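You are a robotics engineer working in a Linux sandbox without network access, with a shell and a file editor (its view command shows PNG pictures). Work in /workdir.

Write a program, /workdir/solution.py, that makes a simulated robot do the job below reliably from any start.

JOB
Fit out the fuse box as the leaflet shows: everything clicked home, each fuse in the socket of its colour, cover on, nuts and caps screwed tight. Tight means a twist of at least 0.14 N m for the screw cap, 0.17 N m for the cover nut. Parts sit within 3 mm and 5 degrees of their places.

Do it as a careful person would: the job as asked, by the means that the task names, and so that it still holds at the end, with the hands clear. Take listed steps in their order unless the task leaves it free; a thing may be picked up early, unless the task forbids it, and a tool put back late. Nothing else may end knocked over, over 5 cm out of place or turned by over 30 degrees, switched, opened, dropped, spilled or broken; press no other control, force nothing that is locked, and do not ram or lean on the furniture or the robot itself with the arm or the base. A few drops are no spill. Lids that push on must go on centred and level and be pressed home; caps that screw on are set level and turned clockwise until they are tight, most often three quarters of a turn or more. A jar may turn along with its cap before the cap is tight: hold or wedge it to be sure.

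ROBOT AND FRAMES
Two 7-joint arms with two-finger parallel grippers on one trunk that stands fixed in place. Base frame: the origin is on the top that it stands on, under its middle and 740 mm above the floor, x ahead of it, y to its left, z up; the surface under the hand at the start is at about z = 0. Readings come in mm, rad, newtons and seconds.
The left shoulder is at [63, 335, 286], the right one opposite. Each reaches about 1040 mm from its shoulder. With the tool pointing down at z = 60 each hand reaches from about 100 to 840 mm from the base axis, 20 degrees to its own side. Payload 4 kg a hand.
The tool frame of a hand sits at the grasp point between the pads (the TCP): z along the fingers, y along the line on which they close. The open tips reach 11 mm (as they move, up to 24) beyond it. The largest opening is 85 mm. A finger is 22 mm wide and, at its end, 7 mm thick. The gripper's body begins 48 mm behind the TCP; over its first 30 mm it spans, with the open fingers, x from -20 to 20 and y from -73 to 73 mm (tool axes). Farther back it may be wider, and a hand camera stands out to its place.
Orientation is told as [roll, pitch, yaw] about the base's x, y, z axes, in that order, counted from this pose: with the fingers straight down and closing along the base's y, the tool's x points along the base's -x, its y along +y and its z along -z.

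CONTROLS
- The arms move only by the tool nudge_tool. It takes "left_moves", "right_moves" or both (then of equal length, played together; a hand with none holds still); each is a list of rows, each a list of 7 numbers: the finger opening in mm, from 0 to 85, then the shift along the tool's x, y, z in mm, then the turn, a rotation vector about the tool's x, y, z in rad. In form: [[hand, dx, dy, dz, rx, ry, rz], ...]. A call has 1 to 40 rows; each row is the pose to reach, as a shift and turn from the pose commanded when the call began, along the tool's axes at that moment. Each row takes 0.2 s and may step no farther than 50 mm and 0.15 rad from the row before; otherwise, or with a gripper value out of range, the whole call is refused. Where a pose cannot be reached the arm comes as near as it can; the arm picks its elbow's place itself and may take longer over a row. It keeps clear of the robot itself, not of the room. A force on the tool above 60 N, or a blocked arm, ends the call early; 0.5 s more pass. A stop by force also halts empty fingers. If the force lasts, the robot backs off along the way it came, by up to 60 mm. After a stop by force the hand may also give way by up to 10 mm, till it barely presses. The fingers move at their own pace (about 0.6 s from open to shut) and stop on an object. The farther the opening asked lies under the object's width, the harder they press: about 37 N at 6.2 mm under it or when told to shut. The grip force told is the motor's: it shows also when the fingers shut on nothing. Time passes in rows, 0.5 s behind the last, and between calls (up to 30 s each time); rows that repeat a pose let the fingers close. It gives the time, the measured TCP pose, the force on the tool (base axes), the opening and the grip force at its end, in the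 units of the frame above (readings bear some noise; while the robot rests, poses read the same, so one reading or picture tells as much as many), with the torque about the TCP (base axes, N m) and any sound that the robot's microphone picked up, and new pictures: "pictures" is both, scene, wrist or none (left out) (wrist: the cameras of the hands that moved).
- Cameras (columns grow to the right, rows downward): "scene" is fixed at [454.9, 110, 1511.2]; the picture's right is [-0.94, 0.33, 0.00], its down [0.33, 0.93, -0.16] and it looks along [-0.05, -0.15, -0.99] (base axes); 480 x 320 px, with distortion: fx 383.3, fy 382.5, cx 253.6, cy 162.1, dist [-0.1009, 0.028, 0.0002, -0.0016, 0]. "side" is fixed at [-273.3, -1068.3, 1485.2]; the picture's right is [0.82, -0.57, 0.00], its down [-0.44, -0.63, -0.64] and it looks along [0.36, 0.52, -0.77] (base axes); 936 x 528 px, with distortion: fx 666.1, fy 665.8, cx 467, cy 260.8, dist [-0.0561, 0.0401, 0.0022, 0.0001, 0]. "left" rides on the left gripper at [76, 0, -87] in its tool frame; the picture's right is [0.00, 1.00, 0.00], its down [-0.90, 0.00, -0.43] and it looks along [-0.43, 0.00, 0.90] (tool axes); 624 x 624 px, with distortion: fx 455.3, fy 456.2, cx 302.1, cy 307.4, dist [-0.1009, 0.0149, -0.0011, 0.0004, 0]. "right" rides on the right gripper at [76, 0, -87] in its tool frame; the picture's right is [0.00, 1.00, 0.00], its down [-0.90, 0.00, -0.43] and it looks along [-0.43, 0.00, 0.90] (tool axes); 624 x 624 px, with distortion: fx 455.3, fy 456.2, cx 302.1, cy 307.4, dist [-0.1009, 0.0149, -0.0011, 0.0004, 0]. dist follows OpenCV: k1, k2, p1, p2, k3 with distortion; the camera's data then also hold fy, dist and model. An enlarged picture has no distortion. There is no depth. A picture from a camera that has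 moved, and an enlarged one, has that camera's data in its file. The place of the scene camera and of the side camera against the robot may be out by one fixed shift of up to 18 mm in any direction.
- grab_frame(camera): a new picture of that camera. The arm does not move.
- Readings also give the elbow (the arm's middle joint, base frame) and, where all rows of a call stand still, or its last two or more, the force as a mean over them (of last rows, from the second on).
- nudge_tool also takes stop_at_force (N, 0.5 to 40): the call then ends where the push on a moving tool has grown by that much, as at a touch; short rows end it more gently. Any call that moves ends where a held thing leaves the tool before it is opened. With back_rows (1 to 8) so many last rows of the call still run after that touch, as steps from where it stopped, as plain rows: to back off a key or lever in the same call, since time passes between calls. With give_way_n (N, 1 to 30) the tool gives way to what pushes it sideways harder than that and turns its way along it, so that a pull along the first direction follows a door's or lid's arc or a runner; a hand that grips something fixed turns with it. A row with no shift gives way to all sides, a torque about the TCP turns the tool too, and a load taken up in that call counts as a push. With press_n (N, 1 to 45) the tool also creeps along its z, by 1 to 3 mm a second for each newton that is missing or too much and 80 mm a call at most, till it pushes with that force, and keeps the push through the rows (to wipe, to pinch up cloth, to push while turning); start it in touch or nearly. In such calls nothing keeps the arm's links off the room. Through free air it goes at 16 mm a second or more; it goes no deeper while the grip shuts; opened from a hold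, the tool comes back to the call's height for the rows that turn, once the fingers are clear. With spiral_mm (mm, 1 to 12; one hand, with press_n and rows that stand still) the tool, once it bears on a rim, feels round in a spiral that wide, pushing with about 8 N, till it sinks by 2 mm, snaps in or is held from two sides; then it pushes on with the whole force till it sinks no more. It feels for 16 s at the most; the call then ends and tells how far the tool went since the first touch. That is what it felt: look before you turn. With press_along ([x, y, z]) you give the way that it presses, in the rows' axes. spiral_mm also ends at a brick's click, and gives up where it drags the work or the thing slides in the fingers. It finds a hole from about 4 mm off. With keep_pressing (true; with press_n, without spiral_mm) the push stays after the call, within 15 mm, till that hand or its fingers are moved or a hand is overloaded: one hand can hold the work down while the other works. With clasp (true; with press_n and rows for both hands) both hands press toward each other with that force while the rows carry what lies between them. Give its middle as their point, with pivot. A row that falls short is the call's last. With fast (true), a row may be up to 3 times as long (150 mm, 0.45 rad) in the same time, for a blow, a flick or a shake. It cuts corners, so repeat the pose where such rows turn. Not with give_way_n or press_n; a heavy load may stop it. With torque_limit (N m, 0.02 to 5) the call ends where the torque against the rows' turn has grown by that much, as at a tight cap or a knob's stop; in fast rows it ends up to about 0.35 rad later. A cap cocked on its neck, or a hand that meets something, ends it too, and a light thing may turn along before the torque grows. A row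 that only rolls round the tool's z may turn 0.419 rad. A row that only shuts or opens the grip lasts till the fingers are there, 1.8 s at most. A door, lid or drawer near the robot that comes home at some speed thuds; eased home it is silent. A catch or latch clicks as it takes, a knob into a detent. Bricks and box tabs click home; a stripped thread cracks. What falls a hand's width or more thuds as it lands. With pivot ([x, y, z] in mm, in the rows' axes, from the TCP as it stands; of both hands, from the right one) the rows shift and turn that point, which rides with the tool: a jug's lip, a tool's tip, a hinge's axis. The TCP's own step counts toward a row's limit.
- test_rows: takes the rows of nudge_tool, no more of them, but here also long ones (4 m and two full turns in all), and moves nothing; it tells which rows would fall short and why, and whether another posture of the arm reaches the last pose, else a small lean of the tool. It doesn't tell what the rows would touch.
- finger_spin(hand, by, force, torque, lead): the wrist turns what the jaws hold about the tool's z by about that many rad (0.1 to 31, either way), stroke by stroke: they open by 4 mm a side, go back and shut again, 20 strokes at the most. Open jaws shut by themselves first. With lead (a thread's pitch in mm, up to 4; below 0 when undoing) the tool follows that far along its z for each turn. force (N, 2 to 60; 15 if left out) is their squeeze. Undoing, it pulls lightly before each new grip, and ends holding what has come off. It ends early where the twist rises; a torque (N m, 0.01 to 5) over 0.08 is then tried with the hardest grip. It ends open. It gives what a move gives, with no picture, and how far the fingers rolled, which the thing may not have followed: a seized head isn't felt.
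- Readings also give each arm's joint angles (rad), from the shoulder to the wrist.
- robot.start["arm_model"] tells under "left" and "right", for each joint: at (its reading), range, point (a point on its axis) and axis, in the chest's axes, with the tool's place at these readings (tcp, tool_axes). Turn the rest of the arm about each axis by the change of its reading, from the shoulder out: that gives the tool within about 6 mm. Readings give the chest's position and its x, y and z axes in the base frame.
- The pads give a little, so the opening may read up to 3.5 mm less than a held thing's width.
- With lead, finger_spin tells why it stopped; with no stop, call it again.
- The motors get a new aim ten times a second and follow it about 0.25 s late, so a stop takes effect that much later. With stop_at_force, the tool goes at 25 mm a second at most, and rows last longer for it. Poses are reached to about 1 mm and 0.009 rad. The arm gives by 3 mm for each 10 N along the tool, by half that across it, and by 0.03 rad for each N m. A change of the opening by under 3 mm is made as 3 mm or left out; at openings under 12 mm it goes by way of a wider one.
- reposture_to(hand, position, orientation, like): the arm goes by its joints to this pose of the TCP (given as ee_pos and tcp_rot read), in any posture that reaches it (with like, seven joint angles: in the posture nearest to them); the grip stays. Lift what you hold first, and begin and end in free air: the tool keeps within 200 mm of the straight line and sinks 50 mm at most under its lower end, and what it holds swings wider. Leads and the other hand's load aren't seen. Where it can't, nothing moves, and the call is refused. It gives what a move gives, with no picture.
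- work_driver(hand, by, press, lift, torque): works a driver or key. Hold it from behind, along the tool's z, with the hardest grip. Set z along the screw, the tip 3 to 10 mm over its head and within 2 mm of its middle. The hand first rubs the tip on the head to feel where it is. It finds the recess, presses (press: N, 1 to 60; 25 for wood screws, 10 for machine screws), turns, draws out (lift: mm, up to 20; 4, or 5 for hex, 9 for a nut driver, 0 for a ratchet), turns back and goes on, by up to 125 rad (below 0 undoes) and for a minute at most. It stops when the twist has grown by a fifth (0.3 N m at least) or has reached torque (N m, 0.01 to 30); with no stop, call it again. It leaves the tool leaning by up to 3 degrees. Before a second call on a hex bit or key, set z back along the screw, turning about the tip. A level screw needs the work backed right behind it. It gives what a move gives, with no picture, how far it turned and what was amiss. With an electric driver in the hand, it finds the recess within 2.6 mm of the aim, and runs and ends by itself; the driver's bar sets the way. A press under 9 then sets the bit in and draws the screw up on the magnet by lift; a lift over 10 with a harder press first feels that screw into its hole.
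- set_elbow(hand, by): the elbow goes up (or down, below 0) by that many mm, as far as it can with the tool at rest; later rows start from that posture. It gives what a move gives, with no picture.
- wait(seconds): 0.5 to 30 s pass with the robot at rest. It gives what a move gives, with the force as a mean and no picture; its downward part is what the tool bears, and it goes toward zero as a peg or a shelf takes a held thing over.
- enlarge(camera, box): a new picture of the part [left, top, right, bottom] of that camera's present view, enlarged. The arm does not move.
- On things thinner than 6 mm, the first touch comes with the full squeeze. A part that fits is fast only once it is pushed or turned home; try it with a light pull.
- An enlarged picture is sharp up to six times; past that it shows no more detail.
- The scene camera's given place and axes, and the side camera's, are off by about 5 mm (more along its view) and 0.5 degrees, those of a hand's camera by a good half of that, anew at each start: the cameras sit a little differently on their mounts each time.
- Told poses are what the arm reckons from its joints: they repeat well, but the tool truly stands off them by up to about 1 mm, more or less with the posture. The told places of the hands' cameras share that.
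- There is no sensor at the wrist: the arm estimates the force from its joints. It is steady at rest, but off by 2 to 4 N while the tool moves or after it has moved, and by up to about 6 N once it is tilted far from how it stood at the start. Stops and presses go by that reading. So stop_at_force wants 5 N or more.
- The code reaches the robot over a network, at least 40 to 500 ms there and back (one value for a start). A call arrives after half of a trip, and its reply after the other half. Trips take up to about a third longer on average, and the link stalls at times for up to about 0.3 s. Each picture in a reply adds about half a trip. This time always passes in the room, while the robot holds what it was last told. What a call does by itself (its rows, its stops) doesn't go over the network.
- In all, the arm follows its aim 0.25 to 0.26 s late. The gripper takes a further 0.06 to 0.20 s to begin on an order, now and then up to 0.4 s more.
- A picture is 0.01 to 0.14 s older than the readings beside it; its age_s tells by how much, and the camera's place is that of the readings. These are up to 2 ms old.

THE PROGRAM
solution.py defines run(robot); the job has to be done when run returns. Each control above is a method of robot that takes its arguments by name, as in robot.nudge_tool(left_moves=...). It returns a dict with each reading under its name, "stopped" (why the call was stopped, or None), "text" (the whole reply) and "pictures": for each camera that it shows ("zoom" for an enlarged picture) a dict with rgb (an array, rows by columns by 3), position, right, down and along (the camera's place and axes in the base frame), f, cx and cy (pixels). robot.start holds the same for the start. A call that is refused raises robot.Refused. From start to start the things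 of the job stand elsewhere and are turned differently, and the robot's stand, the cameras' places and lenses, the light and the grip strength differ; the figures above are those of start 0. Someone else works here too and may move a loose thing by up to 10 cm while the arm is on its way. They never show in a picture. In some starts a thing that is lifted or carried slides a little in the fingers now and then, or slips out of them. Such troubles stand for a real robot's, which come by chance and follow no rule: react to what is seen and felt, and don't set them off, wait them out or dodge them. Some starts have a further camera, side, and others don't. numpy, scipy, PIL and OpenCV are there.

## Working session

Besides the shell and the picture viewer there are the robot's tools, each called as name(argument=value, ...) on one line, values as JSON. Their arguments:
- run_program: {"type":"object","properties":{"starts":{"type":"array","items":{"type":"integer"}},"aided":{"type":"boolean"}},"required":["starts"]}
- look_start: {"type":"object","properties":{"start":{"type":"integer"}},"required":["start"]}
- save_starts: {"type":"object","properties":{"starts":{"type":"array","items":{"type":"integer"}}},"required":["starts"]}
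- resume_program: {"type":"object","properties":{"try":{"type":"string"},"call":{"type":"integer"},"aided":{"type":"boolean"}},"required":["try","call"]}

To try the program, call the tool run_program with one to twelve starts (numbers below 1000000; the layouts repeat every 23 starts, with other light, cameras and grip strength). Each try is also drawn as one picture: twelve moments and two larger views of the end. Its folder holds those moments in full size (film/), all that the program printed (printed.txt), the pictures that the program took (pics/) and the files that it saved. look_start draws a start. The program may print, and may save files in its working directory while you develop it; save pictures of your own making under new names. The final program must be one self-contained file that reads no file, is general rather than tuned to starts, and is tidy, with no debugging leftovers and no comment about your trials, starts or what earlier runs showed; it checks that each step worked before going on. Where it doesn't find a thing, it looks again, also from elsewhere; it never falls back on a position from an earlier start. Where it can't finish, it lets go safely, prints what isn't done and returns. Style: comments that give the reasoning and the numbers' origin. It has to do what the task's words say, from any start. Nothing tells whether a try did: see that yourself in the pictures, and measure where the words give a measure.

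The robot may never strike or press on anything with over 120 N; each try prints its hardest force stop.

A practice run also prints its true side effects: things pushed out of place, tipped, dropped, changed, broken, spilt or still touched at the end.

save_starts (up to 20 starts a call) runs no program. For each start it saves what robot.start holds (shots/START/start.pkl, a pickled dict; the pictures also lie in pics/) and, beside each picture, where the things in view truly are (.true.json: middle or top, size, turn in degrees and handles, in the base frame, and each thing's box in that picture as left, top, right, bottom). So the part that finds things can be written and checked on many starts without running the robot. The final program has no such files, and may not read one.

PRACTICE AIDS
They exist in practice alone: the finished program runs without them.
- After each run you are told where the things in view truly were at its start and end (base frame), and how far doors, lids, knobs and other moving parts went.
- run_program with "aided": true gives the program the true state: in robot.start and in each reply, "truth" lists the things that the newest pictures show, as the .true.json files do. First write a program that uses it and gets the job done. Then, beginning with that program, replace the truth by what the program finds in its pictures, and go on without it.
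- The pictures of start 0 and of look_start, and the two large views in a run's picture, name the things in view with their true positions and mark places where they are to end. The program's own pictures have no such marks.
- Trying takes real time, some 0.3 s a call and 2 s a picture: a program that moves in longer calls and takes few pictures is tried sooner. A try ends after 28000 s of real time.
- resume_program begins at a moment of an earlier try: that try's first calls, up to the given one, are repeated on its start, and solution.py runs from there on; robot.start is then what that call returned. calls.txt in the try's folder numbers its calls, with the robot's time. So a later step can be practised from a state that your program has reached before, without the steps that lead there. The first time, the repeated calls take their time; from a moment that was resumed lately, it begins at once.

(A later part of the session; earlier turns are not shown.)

```bash
cd /workdir; cat src/i_job.py
```

```text
# -------------------------------------------------------------------------------- the job

LOOKING_DOWN = np.diag([1.0, -1.0, -1.0])  # a camera's axes
SURVEY_HEIGHT = 530.0  # from here a picture spans 700 mm and the smallest part 18 pixels
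ATTEMPTS = 12  # picks for one part, counting those that stand it up


class Job(Planner):
    def __init__(self, robot):
        super().__init__([Arm(robot, hand) for hand in HANDS])
        self.robot = robot
        self.lookouts = [lookout for arm in self.arms for lookout in self.lookouts_of(arm)]
        self.socket_colours = None
        self.visiting = None  # the visit under way
        self.last_overview = None  # an arm, its postures, and pictures of the box as last known

    # .................................................................... getting about

    def travel(self, arm, goal):
        if arm is not self.in_use:
            self.park()
            self.in_use = arm
        refused = []
        for _ in range(5):
            route = self.route(arm, goal, refused)
            if route is None:
                if arm.T[2, 3] < 300:  # from higher up there are more ways
                    arm.move(raised(arm.aim, 50))
                continue
            try:
                for q in route:
                    arm.go(q)
                return
            except self.robot.Refused as refusal:
                log("   refused:", refusal)  # dev
                refused.append(q)
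        raise Trouble(f"the {arm.hand} arm finds no clear way")

    def park(self):
        arm = self.in_use
        if arm and np.abs(arm.q - PARKED)[:6].max() > 0.05:
            self.travel(arm, np.r_[PARKED[:6], arm.q[6].clip(-2, 2)])
        self.in_use = None

    def picture(self, arm):
        return arm.picture(np.vstack([MAST, self.other(arm).balls()]))

    def look_from(self, arm, q):
        self.travel(arm, q)
        if arm.opening < WIDEST:
            arm.fingers(WIDEST)
        return self.picture(arm)

    # .................................................................. finding things

    def lookouts_of(self, arm):
        """Poses from which the arm's camera looks straight down, each with a rough posture
        and the cells that the robot doesn't hide from there."""
        for azimuth, radius, roll in itertools.product(circle(12), (170, 330, 500), circle(6)):
            eye = arm.chain.shoulder * [1, 1, 0] + turn(2, azimuth) @ [radius, 0, SURVEY_HEIGHT]
            camera = pose(eye, turn(2, azimuth + roll) @ LOOKING_DOWN)
            T = camera @ inverse(arm.camera_pose)
            postures, awkward = arm.chain.postures(T)
            if len(postures) and awkward.min() < 5:
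                q = postures[awkward.argmin()]
                local = placed(inverse(camera), CELLS)
                shown = (np.abs(local[:, :2]) < 0.58 * local[:, 2:]).all(1)  # the picture less its rim
                balls = np.vstack([self.spheres[arm], *np.hstack(arm.chain.balls(q[None], hand_balls(WIDEST)))])
                shown[shown] = in_sight(eye, CELLS[shown], balls + [0, 0, 0, 4])
                yield arm, T, q, shown

    def tour(self, odds, count):
        """Pictures from on high, each from where the most is to be gained for the time.
        odds tells for each cell how likely the thing sought is there."""
        lookouts = list(self.lookouts)
        while count and lookouts:
            known = [] if self.box is None else self.things()
            odds = odds * (gap(np.c_[CELLS + 3 * UP, 0 * odds][:, None], known, MAST) > 0)
            worth = [odds[shown].sum() / (4 + travel_time(arm.q, q) + HAND_CHANGE * (arm is not self.in_use))
                     for arm, _, q, shown in lookouts]
            arm, T, _, shown = lookouts.pop(np.argmax(worth))
            q = self.posture(arm, T, arm.q)
            if q is None:
                continue
            try:
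                view = self.look_from(arm, q)
            except Trouble:
                continue
            yield view
            count -= 1
            # Bare wood settles a cell.  Anything else that no known thing explains calls for
            # another look, though less so each time.
            index, inside = view.lookup(view.project(CELLS))
            open_ = inside & (view.heed(known and self.things()).hidden_under[index] == 0)
            bare = cv2.erode(view.wood.astype(np.uint8), np.ones((11, 11), np.uint8))[index] > 0
            odds = odds * np.select([open_ & bare, open_, shown], [0.003, 0.7, 0.6], 1)

    def missing(self):
        found = [part.kind for part in self.parts if not part.doubted]
        return [kind for kind in KINDS if found.count(kind) < kind.count]

    def notice(self, view, least=GOOD):
        """Bring the list of loose parts up to date with a picture."""
        loose = [part for part in self.parts if not part.installed]
        for part in loose:
            if not part.doubted and view.shows_bare(part): log("   bare", part.kind, part.centre.round())  # dev
            part.doubted |= view.shows_bare(part)
        # A half-hidden part may have been taken for a smaller one of its colour, so all that
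        # have the colour of a missing kind are matched anew, and the larger match prevails.
        colours, pale = {kind.colour for kind in self.missing()}, {YELLOW, TAN, WHITE}
        colours |= pale if colours & pale else set()
        known = [t for t in self.things() if t not in loose or t.kind.colour not in colours]
        kinds = [kind for kind in KINDS if kind.colour in colours]
        for part in find_parts(view.heed(known), kinds, self.on_bench, least):
            self.admit(part)

    def admit(self, part):
        """Add a match to the list of parts.  Of those at one place, the one stays that best
        explains the pictures in which either was seen."""
        rivals = [p for p in self.parts if p.overlaps(part)]
        others = [thing for thing in self.things() if thing not in rivals]
        sure = [p for p in rivals if not p.doubted]
        if any(p.installed for p in rivals):
            return
        if sure:
            views = [view.heed(others) for p in (*sure, part) for view in p.views[-2:]]
            part = best_match(views, [*sure, part], 0)[0] or part
        self.parts = [p for p in self.parts if p not in rivals] + [part]
        if not any(p.kind is part.kind and abs(p.T[2, 2] - part.T[2, 2]) < .3 for p in sure): log("   found", part.kind, part.centre.round(), "up %.1f quality %.2f" % (part.T[2, 2], part.quality), [p.kind.name for p in rivals])  # dev
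        missing = self.missing()
        self.parts = [p for p in self.parts if not p.doubted or p.kind in missing]

    def search(self, enough, count):
        """Look round the bench till enough() holds: first where parts were lost, within the
        100 mm that someone may have moved them, and then outward from the box."""
        odds = np.exp(-(length(CELLS - self.box[:3, 3]) / 550) ** 4)
        for part in self.parts:
            if part.doubted:
                odds = odds + 300 * np.exp(-(length((CELLS - part.centre)[:, :2]) / 120) ** 2)
        for i, view in enumerate(self.tour(odds * self.on_bench(CELLS), 0 if enough() else count)):
            # After a whole round, poorer matches have to do; the close look will sort them out.
            self.notice(view, GOOD if i < 9 else 0.35)
            if enough():
                break

    def overview(self, arm):
        """Two pictures of the whole box: the arm, its postures and the pictures."""
        # The camera leans to either side along the rows of parts, so that it sees between them,
        # and has the box 45 mm off its axis, away from the fingers.
        pairs = [[self.box @ pose(40 * UP, turn(1, lean) @ turn(2, roll) @ LOOKING_DOWN) @ pose((0, 45, -400))
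                  @ inverse(arm.camera_pose) for lean in (-side, side)] for roll in circle(12) for side in (-0.25, 0.25)]
        for pair in sorted(pairs, key=lambda pair: angle_between(pair[0], arm.T)):
            first = self.posture(arm, pair[0], arm.q)
            second = first if first is None else self.posture(arm, pair[1], first)
            if second is not None and travel_time(first, second) < 5:
                with contextlib.suppress(Trouble):
                    return arm, (first, second), [self.look_from(arm, q) for q in (first, second)]
        raise Trouble(f"the {arm.hand} hand gets no view of the box")

    def look_in_box(self, least):
        """Look for lost parts in and round the box, by what has changed since it was last seen."""
        arm, postures, earlier = self.last_overview
        views = [self.look_from(arm, q) for q in postures]
        for view in views:
            self.notice(view)
        for kind in {part.kind for part in self.parts if part.doubted}:
            part = find_fallen(views, earlier, kind, self.things())
            log("   fallen", kind, part and (placed(inverse(self.box), part.centre).round(1), part.T[:3, 2], "quality %.2f" % part.quality))  # dev
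            if part and part.quality > least:
                self.admit(part)

    def calibrate(self, arm):
        """Learn how the camera truly sits on the hand, and where the box is.

        The box lies level on the bench, and has to come out at one place whichever way the
        hand is turned over it.  Returns the pictures."""
        postures = {roll: self.posture(arm, pose(self.box[:3, 3] + 340 * UP, turn(2, roll) @ LOOKING_DOWN)
                                       @ inverse(arm.camera_pose), arm.q) for roll in circle(12)}
        rolls = [roll for roll, q in postures.items() if q is not None and abs(q[6]) < 2.4]
        views, sightings = [], []
        while rolls and len(views) < 3:
            roll = rolls.pop(np.argmin([travel_time(arm.q, postures[roll]) for roll in rolls]))
            try:
                view = self.look_from(arm, postures[roll])
            except Trouble:
                continue
            T, support = fit_edges([view], BOX, self.box, LOOSE * [1, 1, 1, 0.1, 0.1, 0.1], 18)
            log("   box", round(np.degrees(roll)), (T @ inverse(self.box))[:3, :3].round(4)[[2, 0, 1], [1, 2, 0]], T[:3, 3].round(1), "support %.2f" % support)  # dev
            if support > GOOD:
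                views.append(view)
                sightings.append(inverse(view.T) @ T)
                rolls = [other for other in rolls if np.cos(other - roll) < 0.1]  # a quarter turn away
        if len(views) < 2:
            raise Trouble(f"the {arm.hand} hand's camera doesn't make out the box")

        def unpack(x):
            return pose(x[:3], Rotation.from_rotvec(x[3:6]).as_matrix()), self.box @ pose([*x[6:8], 0], turn(2, x[8]))

        def misfit(x):
            mount, box = unpack(x)
            errors = np.array([inverse(box) @ view.told @ mount @ seen for view, seen in zip(views, sightings)])
            # An arm's told pose is good to about 0.5 mm and 2 mrad, its camera's to 4 mm and 6 mrad.
            return np.r_[errors[:, :3, 3].ravel() / 0.5, Rotation.from_matrix(errors[:, :3, :3]).as_rotvec().ravel() / 0.002,
                         x[:3] / 4, x[3:6] / 0.006]

        fit = least_squares(misfit, np.zeros(9), x_scale="jac")
        arm.camera.mount, arm.box = unpack(fit.x)
        log("   mount", fit.x[:3].round(2), (fit.x[3:6] * 1000).round(1), "box", arm.box[:3, 3].round(1), fit.x[8].round(4), "misfit", fit.fun.round(1))  # dev
        return views

    def get_to_know(self):
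        """Find the box, calibrate both cameras on it, read its labels and find the parts."""
        # The arms start side by side, and the one nearer to the middle may block the other.
        waiting = sorted(self.arms, key=lambda arm: -abs(arm.T[1, 3]))
        for self.in_use in waiting * 2:
            with contextlib.suppress(Trouble):
                self.park()
        for view in self.tour(np.exp(-(length(CELLS - [320, 0, 0]) / 200) ** 2), 8):
            box = find_box(view)
            if box is not None:
                break
        else:
            raise Trouble("the fuse box can't be found")
        self.box = pose(box[:3, 3] * [1, 1, 0], turn(2, np.arctan2(box[1, 0], box[0, 0])))
        self.furniture, views = furniture(self.box), []
        for arm in (self.in_use, self.other(self.in_use)):
            views += self.calibrate(arm)
            self.box, self.furniture = arm.box, furniture(arm.box)
        self.socket_colours = read_labels(views, self.box)
        self.last_overview = self.overview(self.in_use)
        for view in views + self.last_overview[2]:
            self.notice(view)
        self.search(lambda: not self.missing(), 16)

    # .................................................................. taking a part

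    def choose(self, kind):
        """A loose part of this kind, the nearest to the box; searched for if there is none."""
        def loose():
            return [p for p in self.parts if p.kind is kind and not p.doubted and not p.installed]

        def none_lost():
            return not any(p.doubted for p in self.parts)

        # A lost part of any kind may be in the way, so it is looked for at once.
        if not none_lost():
            self.look_in_box(GOOD)
        self.search(none_lost, 3)
        if not loose():
            self.look_in_box(0.2)
        self.search(loose, 14)
        if not loose():
            raise Trouble(f"no {kind} is to be found")
        return min(loose(), key=lambda p: length(p.centre - self.box[:3, 3]))

    def look_closely(self, arm, part):
        # The robot's outline is drawn generously, and would blot out a part that stands by its foot.
        views = [view.heed(self.things(but=part)) for view in (*part.views[-3:], arm.picture())]
        seen = find_again(views, part)
        log("   close look", seen and ((seen.centre - part.centre).round(1), "up %.1f quality %.2f" % (seen.T[2, 2], seen.quality), len(views), "" if seen.flat else "FREE"))  # dev
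        if seen is None or seen.quality < 0.35:
            part.doubted = True
            self.notice(self.picture(arm))
            raise Trouble(f"the {part.kind} isn't where it was")
        part.T, part.views, part.flat = seen.T, views, seen.flat

    def come_to(self, part, goal):
        """Plan, and bring the hand to look at the part; again if what it sees upsets the plan."""
        for _ in range(4):
            plan = self.plan(part, goal)
            if plan is None:
                part.doubted = True  # it or its neighbours may have been misjudged
                raise Trouble(f"the {part.kind} can't be gripped where it is")
            pick, place, final = plan
            arm, self.visiting = pick.arm, pick
            log("  plan", arm.hand, "final" if final else place.at[:3, 3].round(), "lean %.0f %.0f" % tuple(np.degrees(np.arccos(-v.T[2, 2].clip(-1, 1))) for v in (pick, place)), "opening", pick.opening, "cost %.1f %.1f" % (pick.cost, place.cost))  # dev
            self.travel(arm, pick.q_free)
            if len(pick.free) > 1 or arm.opening < WIDEST:
                arm.move(pick.free[0], WIDEST)
            self.look_closely(arm, part)
            poses = np.array([T for T in part.kind.equivalents(part.T) if angle_between(T, pick.at) < 0.2])
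            pick = len(poses) and self.visit(arm, part, pick.grip, poses, arm.q, TAKE)
            if pick and length((pick.free[0] - arm.T)[:3, 3]) < 25:
                return pick, place, final
        raise Trouble(f"the {part.kind} looks different from each side")

    def take(self, part, pick):
        arm, grip = pick.arm, pick.grip
        # A last look with the tips 8 mm short of the part, in case it has just been moved.
        depth = tip_reach(grip.width) - placed(inverse(grip.T), part.shape.skin)[:, 2].min() + 8
        arm.move(pick.T @ pose((0, 0, -depth)), pick.opening)
        view = arm.picture().heed(self.things(but=part))
        part.T, support = fit_edges([view], part.shape, pick.at, ON_BENCH * [0.1, 0.1, 1, 1, 1, 0.1], 12)
        purity = colour_match(view.heed([]), part.shape, part.T)[1]
        log("   last look", (part.T - pick.at)[:3, 3].round(1), "%.3f" % angle_between(part.T, pick.at), "support %.2f colour %.2f" % (support, purity))  # dev
        if purity < 0.1 or length((part.T - pick.at)[:3, 3]) > 4:
            part.doubted = True
            raise Trouble(f"the {part.kind} has been moved")
        T = part.T @ grip.T
        if arm.move(T, step=15, touch=8) and length((arm.T - T)[:3, 3]) > 1.5:
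            part.doubted = True
            raise Trouble(f"the fingers met something on their way to the {part.kind}")
        arm.held = inverse(grip.T)
        arm.grasp(part, grip.width)
        part.views, part.flat = [], True
        for way in pick.laden:
            arm.move(way)

    # .................................................................. leaving a part

    def withdraw(self, place, T):
        """Open the fingers and take the hand back from the pose T along its own axis."""
        arm = place.arm
        if arm.part:
            arm.release(place.opening)
        arm.move(T @ pose((0, 0, -BACK)))
        for way in place.free[1:]:
            arm.move(way)

    def put_down(self, place):
        arm, part = place.arm, place.arm.part
        self.travel(arm, place.q_laden)
        for way in place.laden[-2::-1]:
            arm.move(way)
        arm.move(raised(place.T, 8))
        # It may have slid in the fingers, so the bench is felt for.
        arm.move(raised(place.T, -6), step=3, touch=6)
        part.T = place.at
        self.withdraw(place, arm.T)

    def line_up(self, arm):
        """Measure the held part and the box in one picture, so that the arm's and the camera's
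        errors drop out of the difference.  Corrects arm.held and returns the box's pose."""
        part, view, axes = arm.part, self.picture(arm), arm.T[:3, :3]
        expected = arm.T @ arm.held

        def fit(slide, depth, swing):
            T, support = fit_edges([view], part.shape, raised(expected, -slide),
                                   np.array([1.5, 1, depth, 0.001, swing, 0.005]), 12, axes)
            return support - swing, T

        # Between the pads a part can slide down and swing about y.  One picture is weak on both,
        # so it has to fit clearly better swung, and to have slid by over 1.5 mm.
        support, part.T = max((fit(slide, 2, swing) for slide in range(-4, 13, 4) for swing in (0.001, 0.12)),
                              key=lambda match: match[0])
        log("   held", (axes.T @ (part.centre - placed(expected, part.shape.centre))).round(2), (axes.T @ Rotation.from_matrix(part.T[:3, :3] @ expected[:3, :3].T).as_rotvec() * 57.3).round(1), "support %.2f" % support)  # dev
        if abs((part.T - expected)[2, 3]) < 1.5 and angle_between(part.T, expected) < 0.06:
            support, part.T = fit(0, 0.02, 0.001)
            log("   tight", (axes.T @ (part.centre - placed(expected, part.shape.centre))).round(2), "support %.2f" % support)  # dev
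        arm.held = inverse(arm.T) @ part.T
        if part.kind is COVER_KIND:  # it hides the box
            return arm.box
        box, support = fit_edges([view.heed(self.parts)], BOX, arm.box, np.array([2, 2, 2, 0.001, 0.001, 0.003]), 10)
        log("   box", (inverse(arm.box) @ box)[:3, 3].round(2), "support %.2f" % support)  # dev
        return box if support > 0.3 else arm.box

    def put_in(self, place):
        """Bring the held part to its place in the box and press or screw it home."""
        arm, part = place.arm, place.arm.part
        kind, goal = part.kind, inverse(self.box) @ place.at
        self.travel(arm, place.q_laden)
        for _ in range(3):
            arm.move(raised(arm.box @ goal @ inverse(arm.held), kind.hover - kind.seat))
            home = self.line_up(arm) @ goal @ inverse(arm.held)
            if self.press_home(arm, kind, home):
                break
        else:
            raise Trouble(f"the {kind} doesn't go in")
        if kind.pitch and not SKIP_SCREWING:
            self.screw_tight(arm, part, home)
        part.T, part.installed = arm.box @ goal, True
        self.withdraw(place, arm.T)
        overview = self.overview(arm)
        views = [view.heed(self.things(but=part)) for view in overview[2]]
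        T, support = fit_edges(views, part.shape, part.T, LEVEL * [0.3, 0.3, 1, 1, 1, 1], 6)
        log("   check", (inverse(part.T) @ T)[:3, 3].round(1), "%.3f support %.2f" % (angle_between(T, part.T), support), ["%.2f" % colour_match(v, part.shape, T)[1] for v in views])  # dev
        self.last_overview = overview

    def press_home(self, arm, kind, home):
        """Lower the held part and push it in; tells whether it went.  A screw part only has to
        enter.  home is the tool's pose with the part seated."""
        def foot():
            return kind.seat + arm.T[2, 3] - home[2, 3]

        arm.heard = []
        # The arm strays by up to 1 mm on its way down, which is made up for just over the rim.
        for height, step in ((kind.entered + 7, 6), (kind.seat - 4, 3)):
            arm.move(raised(home, foot() - kind.seat) @ inverse(arm.T) @ arm.aim)
            if arm.move(raised(arm.aim, height - foot()), step=step, touch=6):
                break
        log("   touch %.1f" % foot(), (arm.T - home)[:2, 3].round(1), "grip", arm.held_width)  # dev
        if foot() > kind.entered:
            arm.press(kind.push, spiral_mm=3)
            log("   spiral %.1f" % foot(), (arm.T - home)[:2, 3].round(1), (arm.stopped or "")[30:70])  # dev
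        for force in (kind.push, kind.push + 10) if kind.clicks else (kind.push,):
            if foot() < kind.entered and "snap" not in arm.heard:
                arm.press(force)
                log("   pressed %.1f" % foot(), (arm.T - home)[:2, 3].round(1), arm.force, set(arm.heard))  # dev
        if "snap" in arm.heard or foot() < kind.entered and not kind.clicks:
            return True
        # Take it out again, gently: if it resists, it is fast although no click was heard.
        arm.move(raised(arm.T, 0.5))
        return arm.move(raised(arm.aim, 12), step=3, touch=10) and foot() < kind.entered + 2

    def screw_tight(self, arm, part, home):
        kind, rolled = part.kind, 0
        # The thread is used up after so many rad; two more turns allow for finding its start.
        enough = 2 * np.pi * ((kind.entered - kind.seat) / kind.pitch + 2)
        while rolled < enough:
            angle, tight = arm.spin(min(30, enough - rolled + 0.1), kind.torque, kind.pitch)
            rolled += abs(angle)
            log("   rolled %.1f, tool %.1f over home" % (rolled, arm.T[2, 3] - home[2, 3]))  # dev
            if tight:
                return
            if arm.stopped or abs(angle) < 0.1:
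                break
        part.doubted = True
        raise Trouble(f"the {kind} doesn't tighten ({arm.stopped})")

    # ....................................................................... the steps

    def recover(self):
        """After trouble: leave a held part on the bench, and get the hand up into free air."""
        arm = self.in_use
        if arm is None:
            return
        if arm.part is None and arm.opening == 0:
            arm.fingers(min(arm.width + 10, WIDEST))
        # With a part it goes straight up, without one back the way it came; failing that, the other way.
        for up in (arm.part is not None, arm.part is None):
            if arm.T[2, 3] < 130:
                with contextlib.suppress(Trouble):
                    arm.move(raised(arm.T, 90) if up else arm.T @ pose((0, 0, -90)))
        if arm.part:
            part, grip = arm.part, Grip(inverse(arm.held), arm.held_width)
            for rest, (spot, _) in itertools.product(part.kind.rests, self.free_spots(part, part.centre)):
                place = self.visit(arm, part, grip, pose(spot, turn(2, circle(24))) @ rest, arm.q, LEAVE)
                if place:
                    self.shunned.append((arm, place.q))
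                    return self.put_down(place)
            raise Trouble(f"there is no room to put the {part.kind} down")

    def fit(self, kind, goal):
        """Get a part of this kind home at the goal pose; tells whether that worked."""
        self.shunned = []
        for _ in range(ATTEMPTS):
            part = self.visiting = None
            try:
                if self.in_use and self.in_use.part:
                    self.recover()
                part = self.choose(kind)
                pick, place, final = self.come_to(part, goal)
                self.take(part, pick)
                self.visiting = place
                if final:
                    self.put_in(place)
                else:
                    self.put_down(place)
            except (Trouble, self.robot.Refused) as trouble:
                print(f"{kind}: {trouble}")
                try:
                    self.recover()
                except (Trouble, self.robot.Refused) as more:
                    print(f"{kind}: {more}")
            if part and part.installed:
                return True
            if self.visiting:  # so as not to go round in circles
                self.shunned.append((self.visiting.arm, self.visiting.q))
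        return False

    def steps(self):
        """The leaflet's steps in their order: kinds of part with their places in the box."""
        places = ([(GROMMET_KIND, at) for at in GROMMET_AT]
                  + [(EARTH_BAR, (POCKET_X, RAIL_Y)), (NEUTRAL_BAR, (-POCKET_X, RAIL_Y))]
                  + [(kind, ((i - 1.5) * SLOT_PITCH, RAIL_Y)) for i, kind in enumerate(MODULES)]
                  + [(FUSES[colour], at) for colour, at in zip(self.socket_colours, SOCKET_AT)]
                  + [(COVER_KIND, (0, 0))]
                  + [(NUT_KIND, at) for at in STUD_AT] + [(CAP_KIND, at) for at in SOCKET_AT])
        return [(kind, self.box @ pose((*at, kind.seat))) for kind, at in places]


def run(robot):
    job = Job(robot)
    try:
        job.get_to_know()
        steps = job.steps()
        while steps and job.fit(*steps[0]):
            steps.pop(0)
        if steps:
            print("Not done:", ", ".join(kind.name for kind, _ in steps))
        job.park()
    except (Trouble, robot.Refused) as trouble:
        print("Not done:", trouble)
```

```bash
cd /workdir; cat src/g_arm.py; cat src/a_head.py
```

```text
# ------------------------------------------------------------------------------- the arms

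class Trouble(Exception):
    """A step did not work as planned; it can be tried again."""


GIVE = 0.5  # mm that the commanded pose runs ahead for each newton pressed along the tool


class Arm:
    """One arm with its gripper and camera: its commands, and what it last read."""

    def __init__(self, robot, hand):
        self.robot, self.hand = robot, hand
        self.chain, self.camera = Chain(robot.start, hand), Camera()
        self.opening = WIDEST  # as commanded
        self.part = None  # the part in the fingers,
        self.held = None  # its pose in the tool's frame,
        self.held_width = None  # and the opening at which they stopped on it
        self.box = None  # the box's pose as this arm reckons it
        self.heard = []
        self._read(robot.start)
        self.aim = self.T  # rows count from the commanded pose, which readings only come near
        self.adrift = False  # if the commanded pose is only roughly known, as after a push
        self.camera_pose = inverse(self.T) @ camera_pose(robot.start["pictures"][hand])

    def _read(self, reply):
        def reading(name):
            return reply[f"{self.hand}_{name}"]

        self.T = pose(reading("ee_pos"), Rotation.from_euler("xyz", reading("tcp_rot")).as_matrix() @ TOOL_DOWN)
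        self.q, self.width = np.array(reading("joint angles")), reading("opening")
        self.force = np.array(reading("force"))
        self.stopped = reply.get("stopped")
        self.heard.append(str(reply.get("heard")))

    def _check(self, reply):
        """Read a move's reply, and notice if the part has left the fingers."""
        self._read(reply)
        if self.part is None:
            return
        if abs(self.width - self.held_width) > 3 or "left the tool" in (self.stopped or ""):
            part, self.part = self.part, None
            part.doubted = True
            self.lose_aim()
            raise Trouble(f"the {part.kind} slipped out of the fingers")
        self.part.T = self.T @ self.held

    def carried(self):
        """The hand and its load, as balls in the tool's frame."""
        balls = hand_balls(self.width)
        return balls if self.part is None else np.vstack([balls, balls_at(self.held, self.part.kind.balls)])

    def balls(self):
        return np.hstack(self.chain.balls(self.q[None], self.carried()))[0]

    def go(self, q):
        """Move by the joints to a posture."""
        if self.part and q[5] * self.q[5] < 0:
            # With a load the robot only takes its wrist through the straight in a short move.
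            straight = self.q + (q - self.q) * self.q[5] / (self.q[5] - q[5])
            for bend in np.sign([self.q[5], q[5]]) * WRIST_BEND:
                self._reposture(np.r_[straight[:5], bend, straight[6]])
        self._reposture(q)

    def _reposture(self, q):
        T = self.chain.tool(q)
        angles = Rotation.from_matrix(T[:3, :3] @ TOOL_DOWN).as_euler("xyz")
        reply = self.robot.reposture_to(hand=self.hand, position=T[:3, 3].tolist(),
                                        orientation=angles.tolist(), like=q.tolist())
        self.adrift = False
        self._check(reply)
        self._arrive(T)

    def move(self, T, opening=None, step=30, touch=None):
        """Move the tool straight to the pose T, by step mm a row.  With touch, stop where it
        meets that force, and tell whether it did."""
        way = inverse(self.aim) @ T
        way = np.r_[way[:3, 3], Rotation.from_matrix(way[:3, :3]).as_rotvec()]
        count = int(min(40, max(length(way[:3]) / step, length(way[3:]) / 0.1) + 1))
        self._nudge(np.linspace(way / count, way, count), opening, **{"stop_at_force": touch} if touch else {})
        if touch and "force on the tool changed" in (self.stopped or ""):
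            self.lose_aim()
            return True
        adrift = self.adrift and length(way[:3]) < 20  # a short move may have ended still in touch
        self._arrive(T)
        self.adrift = adrift
        return False

    def _arrive(self, T):
        # Neither a pose out of reach nor a mild bump stops a call, so the readings have to tell.
        slack = 6 if self.adrift else 1
        if self.stopped or length((self.T - T)[:3, 3]) > 3 * slack or angle_between(self.T, T) > 0.04 * slack:
            self.lose_aim()
            raise Trouble(f"the {self.hand} hand fell short of its aim ({self.stopped})")
        self.aim, self.adrift = self.T if self.adrift else T, False

    def lose_aim(self):
        """Reckon the commanded pose anew: it lies as far beyond the measured one as the arm
        has given.  The next long move will show it exactly."""
        push = -self.force @ self.T[:3, 2]
        self.aim, self.adrift = self.T @ pose(GIVE * push * (push > 8) * UP), True

    def _nudge(self, rows, opening=None, **options):
        self.opening = self.opening if opening is None else opening
        moves = [[float(self.opening), *row] for row in rows.tolist()]
        self._check(self.robot.nudge_tool(**{self.hand + "_moves": moves}, **options))

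    def press(self, force, seconds=1.0, **options):
        """Push along the tool with a force."""
        self._nudge(np.zeros((round(seconds / 0.2), 6)), press_n=force, **options)
        self.lose_aim()

    def fingers(self, opening):
        self._nudge(np.zeros((1, 6)), opening)
        if self.stopped:
            self.lose_aim()

    def grasp(self, part, width):
        self.fingers(0)
        # The pads' give takes up to 3.5 mm off the reading.
        if not -4 < self.width - width < 2:
            part.doubted = True
            raise Trouble(f"the fingers shut to {self.width} mm on a {part.kind} of {width} mm")
        # Shutting on it has brought the part to the middle between the pads and in line with them.
        self.part, self.held_width = part, self.width

    def release(self, opening):
        self.part = None
        self.fingers(opening)

    def spin(self, angle, torque, lead):
        """Screw what is between the fingers in by an angle at most, and end with them open.
        Returns the angle rolled and whether the torque was reached."""
        self.part = None
        reply = self.robot.finger_spin(hand=self.hand, by=angle, force=15, torque=torque, lead=lead)
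        self._read(reply)
        self.opening = self.width
        self.lose_aim()
        log("   spin", {k: v for k, v in reply.items() if not k.startswith(("left_", "right_", "chest", "text", "pict", "truth"))})  # dev
        return reply["fingers rolled"], "rose to the torque" in (self.stopped or "")

    def picture(self, rest_of_robot=None):
        """A new picture, with the hand masked out; or the whole robot, if its other balls are given."""
        picture = self.robot.grab_frame(camera=self.hand)["pictures"][self.hand]
        # The camera's told place lies up to 2 mm off that of the tool that carries it, in a
        # direction that doesn't turn with the hand.  It is the tool's place that counts.
        picture = {**picture, "position": placed(self.T, self.camera_pose[:3, 3])}
        links = self.chain.balls(self.q[None], hand_balls(self.width))
        in_front = links[3][0] if rest_of_robot is None else np.vstack([rest_of_robot, *np.hstack(links)])
        return View(picture, self.camera, in_front)


"""Fit out the fuse box as its leaflet shows.

The hand cameras survey the bench and find the box and the twenty loose parts by matching
models of them to the pictures.  Each part is then looked at again from close by, stood up
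on a free spot if it lies on its side or is out of the right arm's reach, lined up over its
place in a picture that shows both, pressed or screwed home, and checked.

Units are mm, rad, N and s.  Poses are 4 x 4 matrices in the robot's base frame.
"""
import contextlib
import copy
import functools
import heapq
import itertools

import cv2
import numpy as np
from scipy.optimize import least_squares
from scipy.spatial.transform import Rotation

HANDS = ("left", "right")
UP = np.array([0.0, 0.0, 1.0])
CUBE = np.array(list(itertools.product((-1, 1), repeat=3)))
TOOL_DOWN = np.diag([-1.0, 1.0, -1.0])  # the tool's axes at roll = pitch = yaw = 0


# ------------------------------------------------------------------------------ geometry

def turn(axis, angle):
    """Rotation matrices about coordinate axis 0, 1 or 2; angle may be an array."""
    angle = np.asarray(angle, float)
    i, j = (axis + 1) % 3, (axis + 2) % 3
    R = np.zeros(angle.shape + (3, 3))
    R[..., axis, axis] = 1
    R[..., i, i] = R[..., j, j] = np.cos(angle)
    R[..., j, i] = np.sin(angle)
    R[..., i, j] = -np.sin(angle)
    return R


def pose(position=(0, 0, 0), R=np.eye(3)):
    """Poses from positions and rotation matrices, either of which may be a stack."""
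    position = np.asarray(position, float)
    T = np.zeros(np.broadcast_shapes(position.shape[:-1], R.shape[:-2]) + (4, 4))
    T[..., :3, :3], T[..., :3, 3], T[..., 3, 3] = R, position, 1
    return T


def inverse(T):
    return np.linalg.inv(T)


def placed(T, points):
    """Points of a body's own frame, in the frame in which it has the pose(s) T."""
    points = np.asarray(points, float)
    if points.ndim == 1:
        return T[..., :3, :3] @ points + T[..., :3, 3]
    return points @ np.swapaxes(T[..., :3, :3], -1, -2) + T[..., None, :3, 3]


def twisted(T, about, shift, rotvec):
    """T turned about a point and then shifted."""
    R = Rotation.from_rotvec(rotvec).as_matrix()
    return pose(about + shift - R @ about, R) @ T


def raised(T, height):
    return pose(np.multiply.outer(height, UP)) @ T


def angle_between(A, B):
    return Rotation.from_matrix(A[:3, :3].T @ B[:3, :3]).magnitude()


def length(v):
    return np.sqrt(np.einsum("...i,...i", v, v))


def unit(v):
    return v / length(v)[..., None]


def ramp(x, low, high):
    """0 below low, 1 above high, linear between."""
    return np.clip((x - low) / (high - low), 0, 1)


def circle(count):
    return np.arange(count) * 2 * np.pi / count
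```

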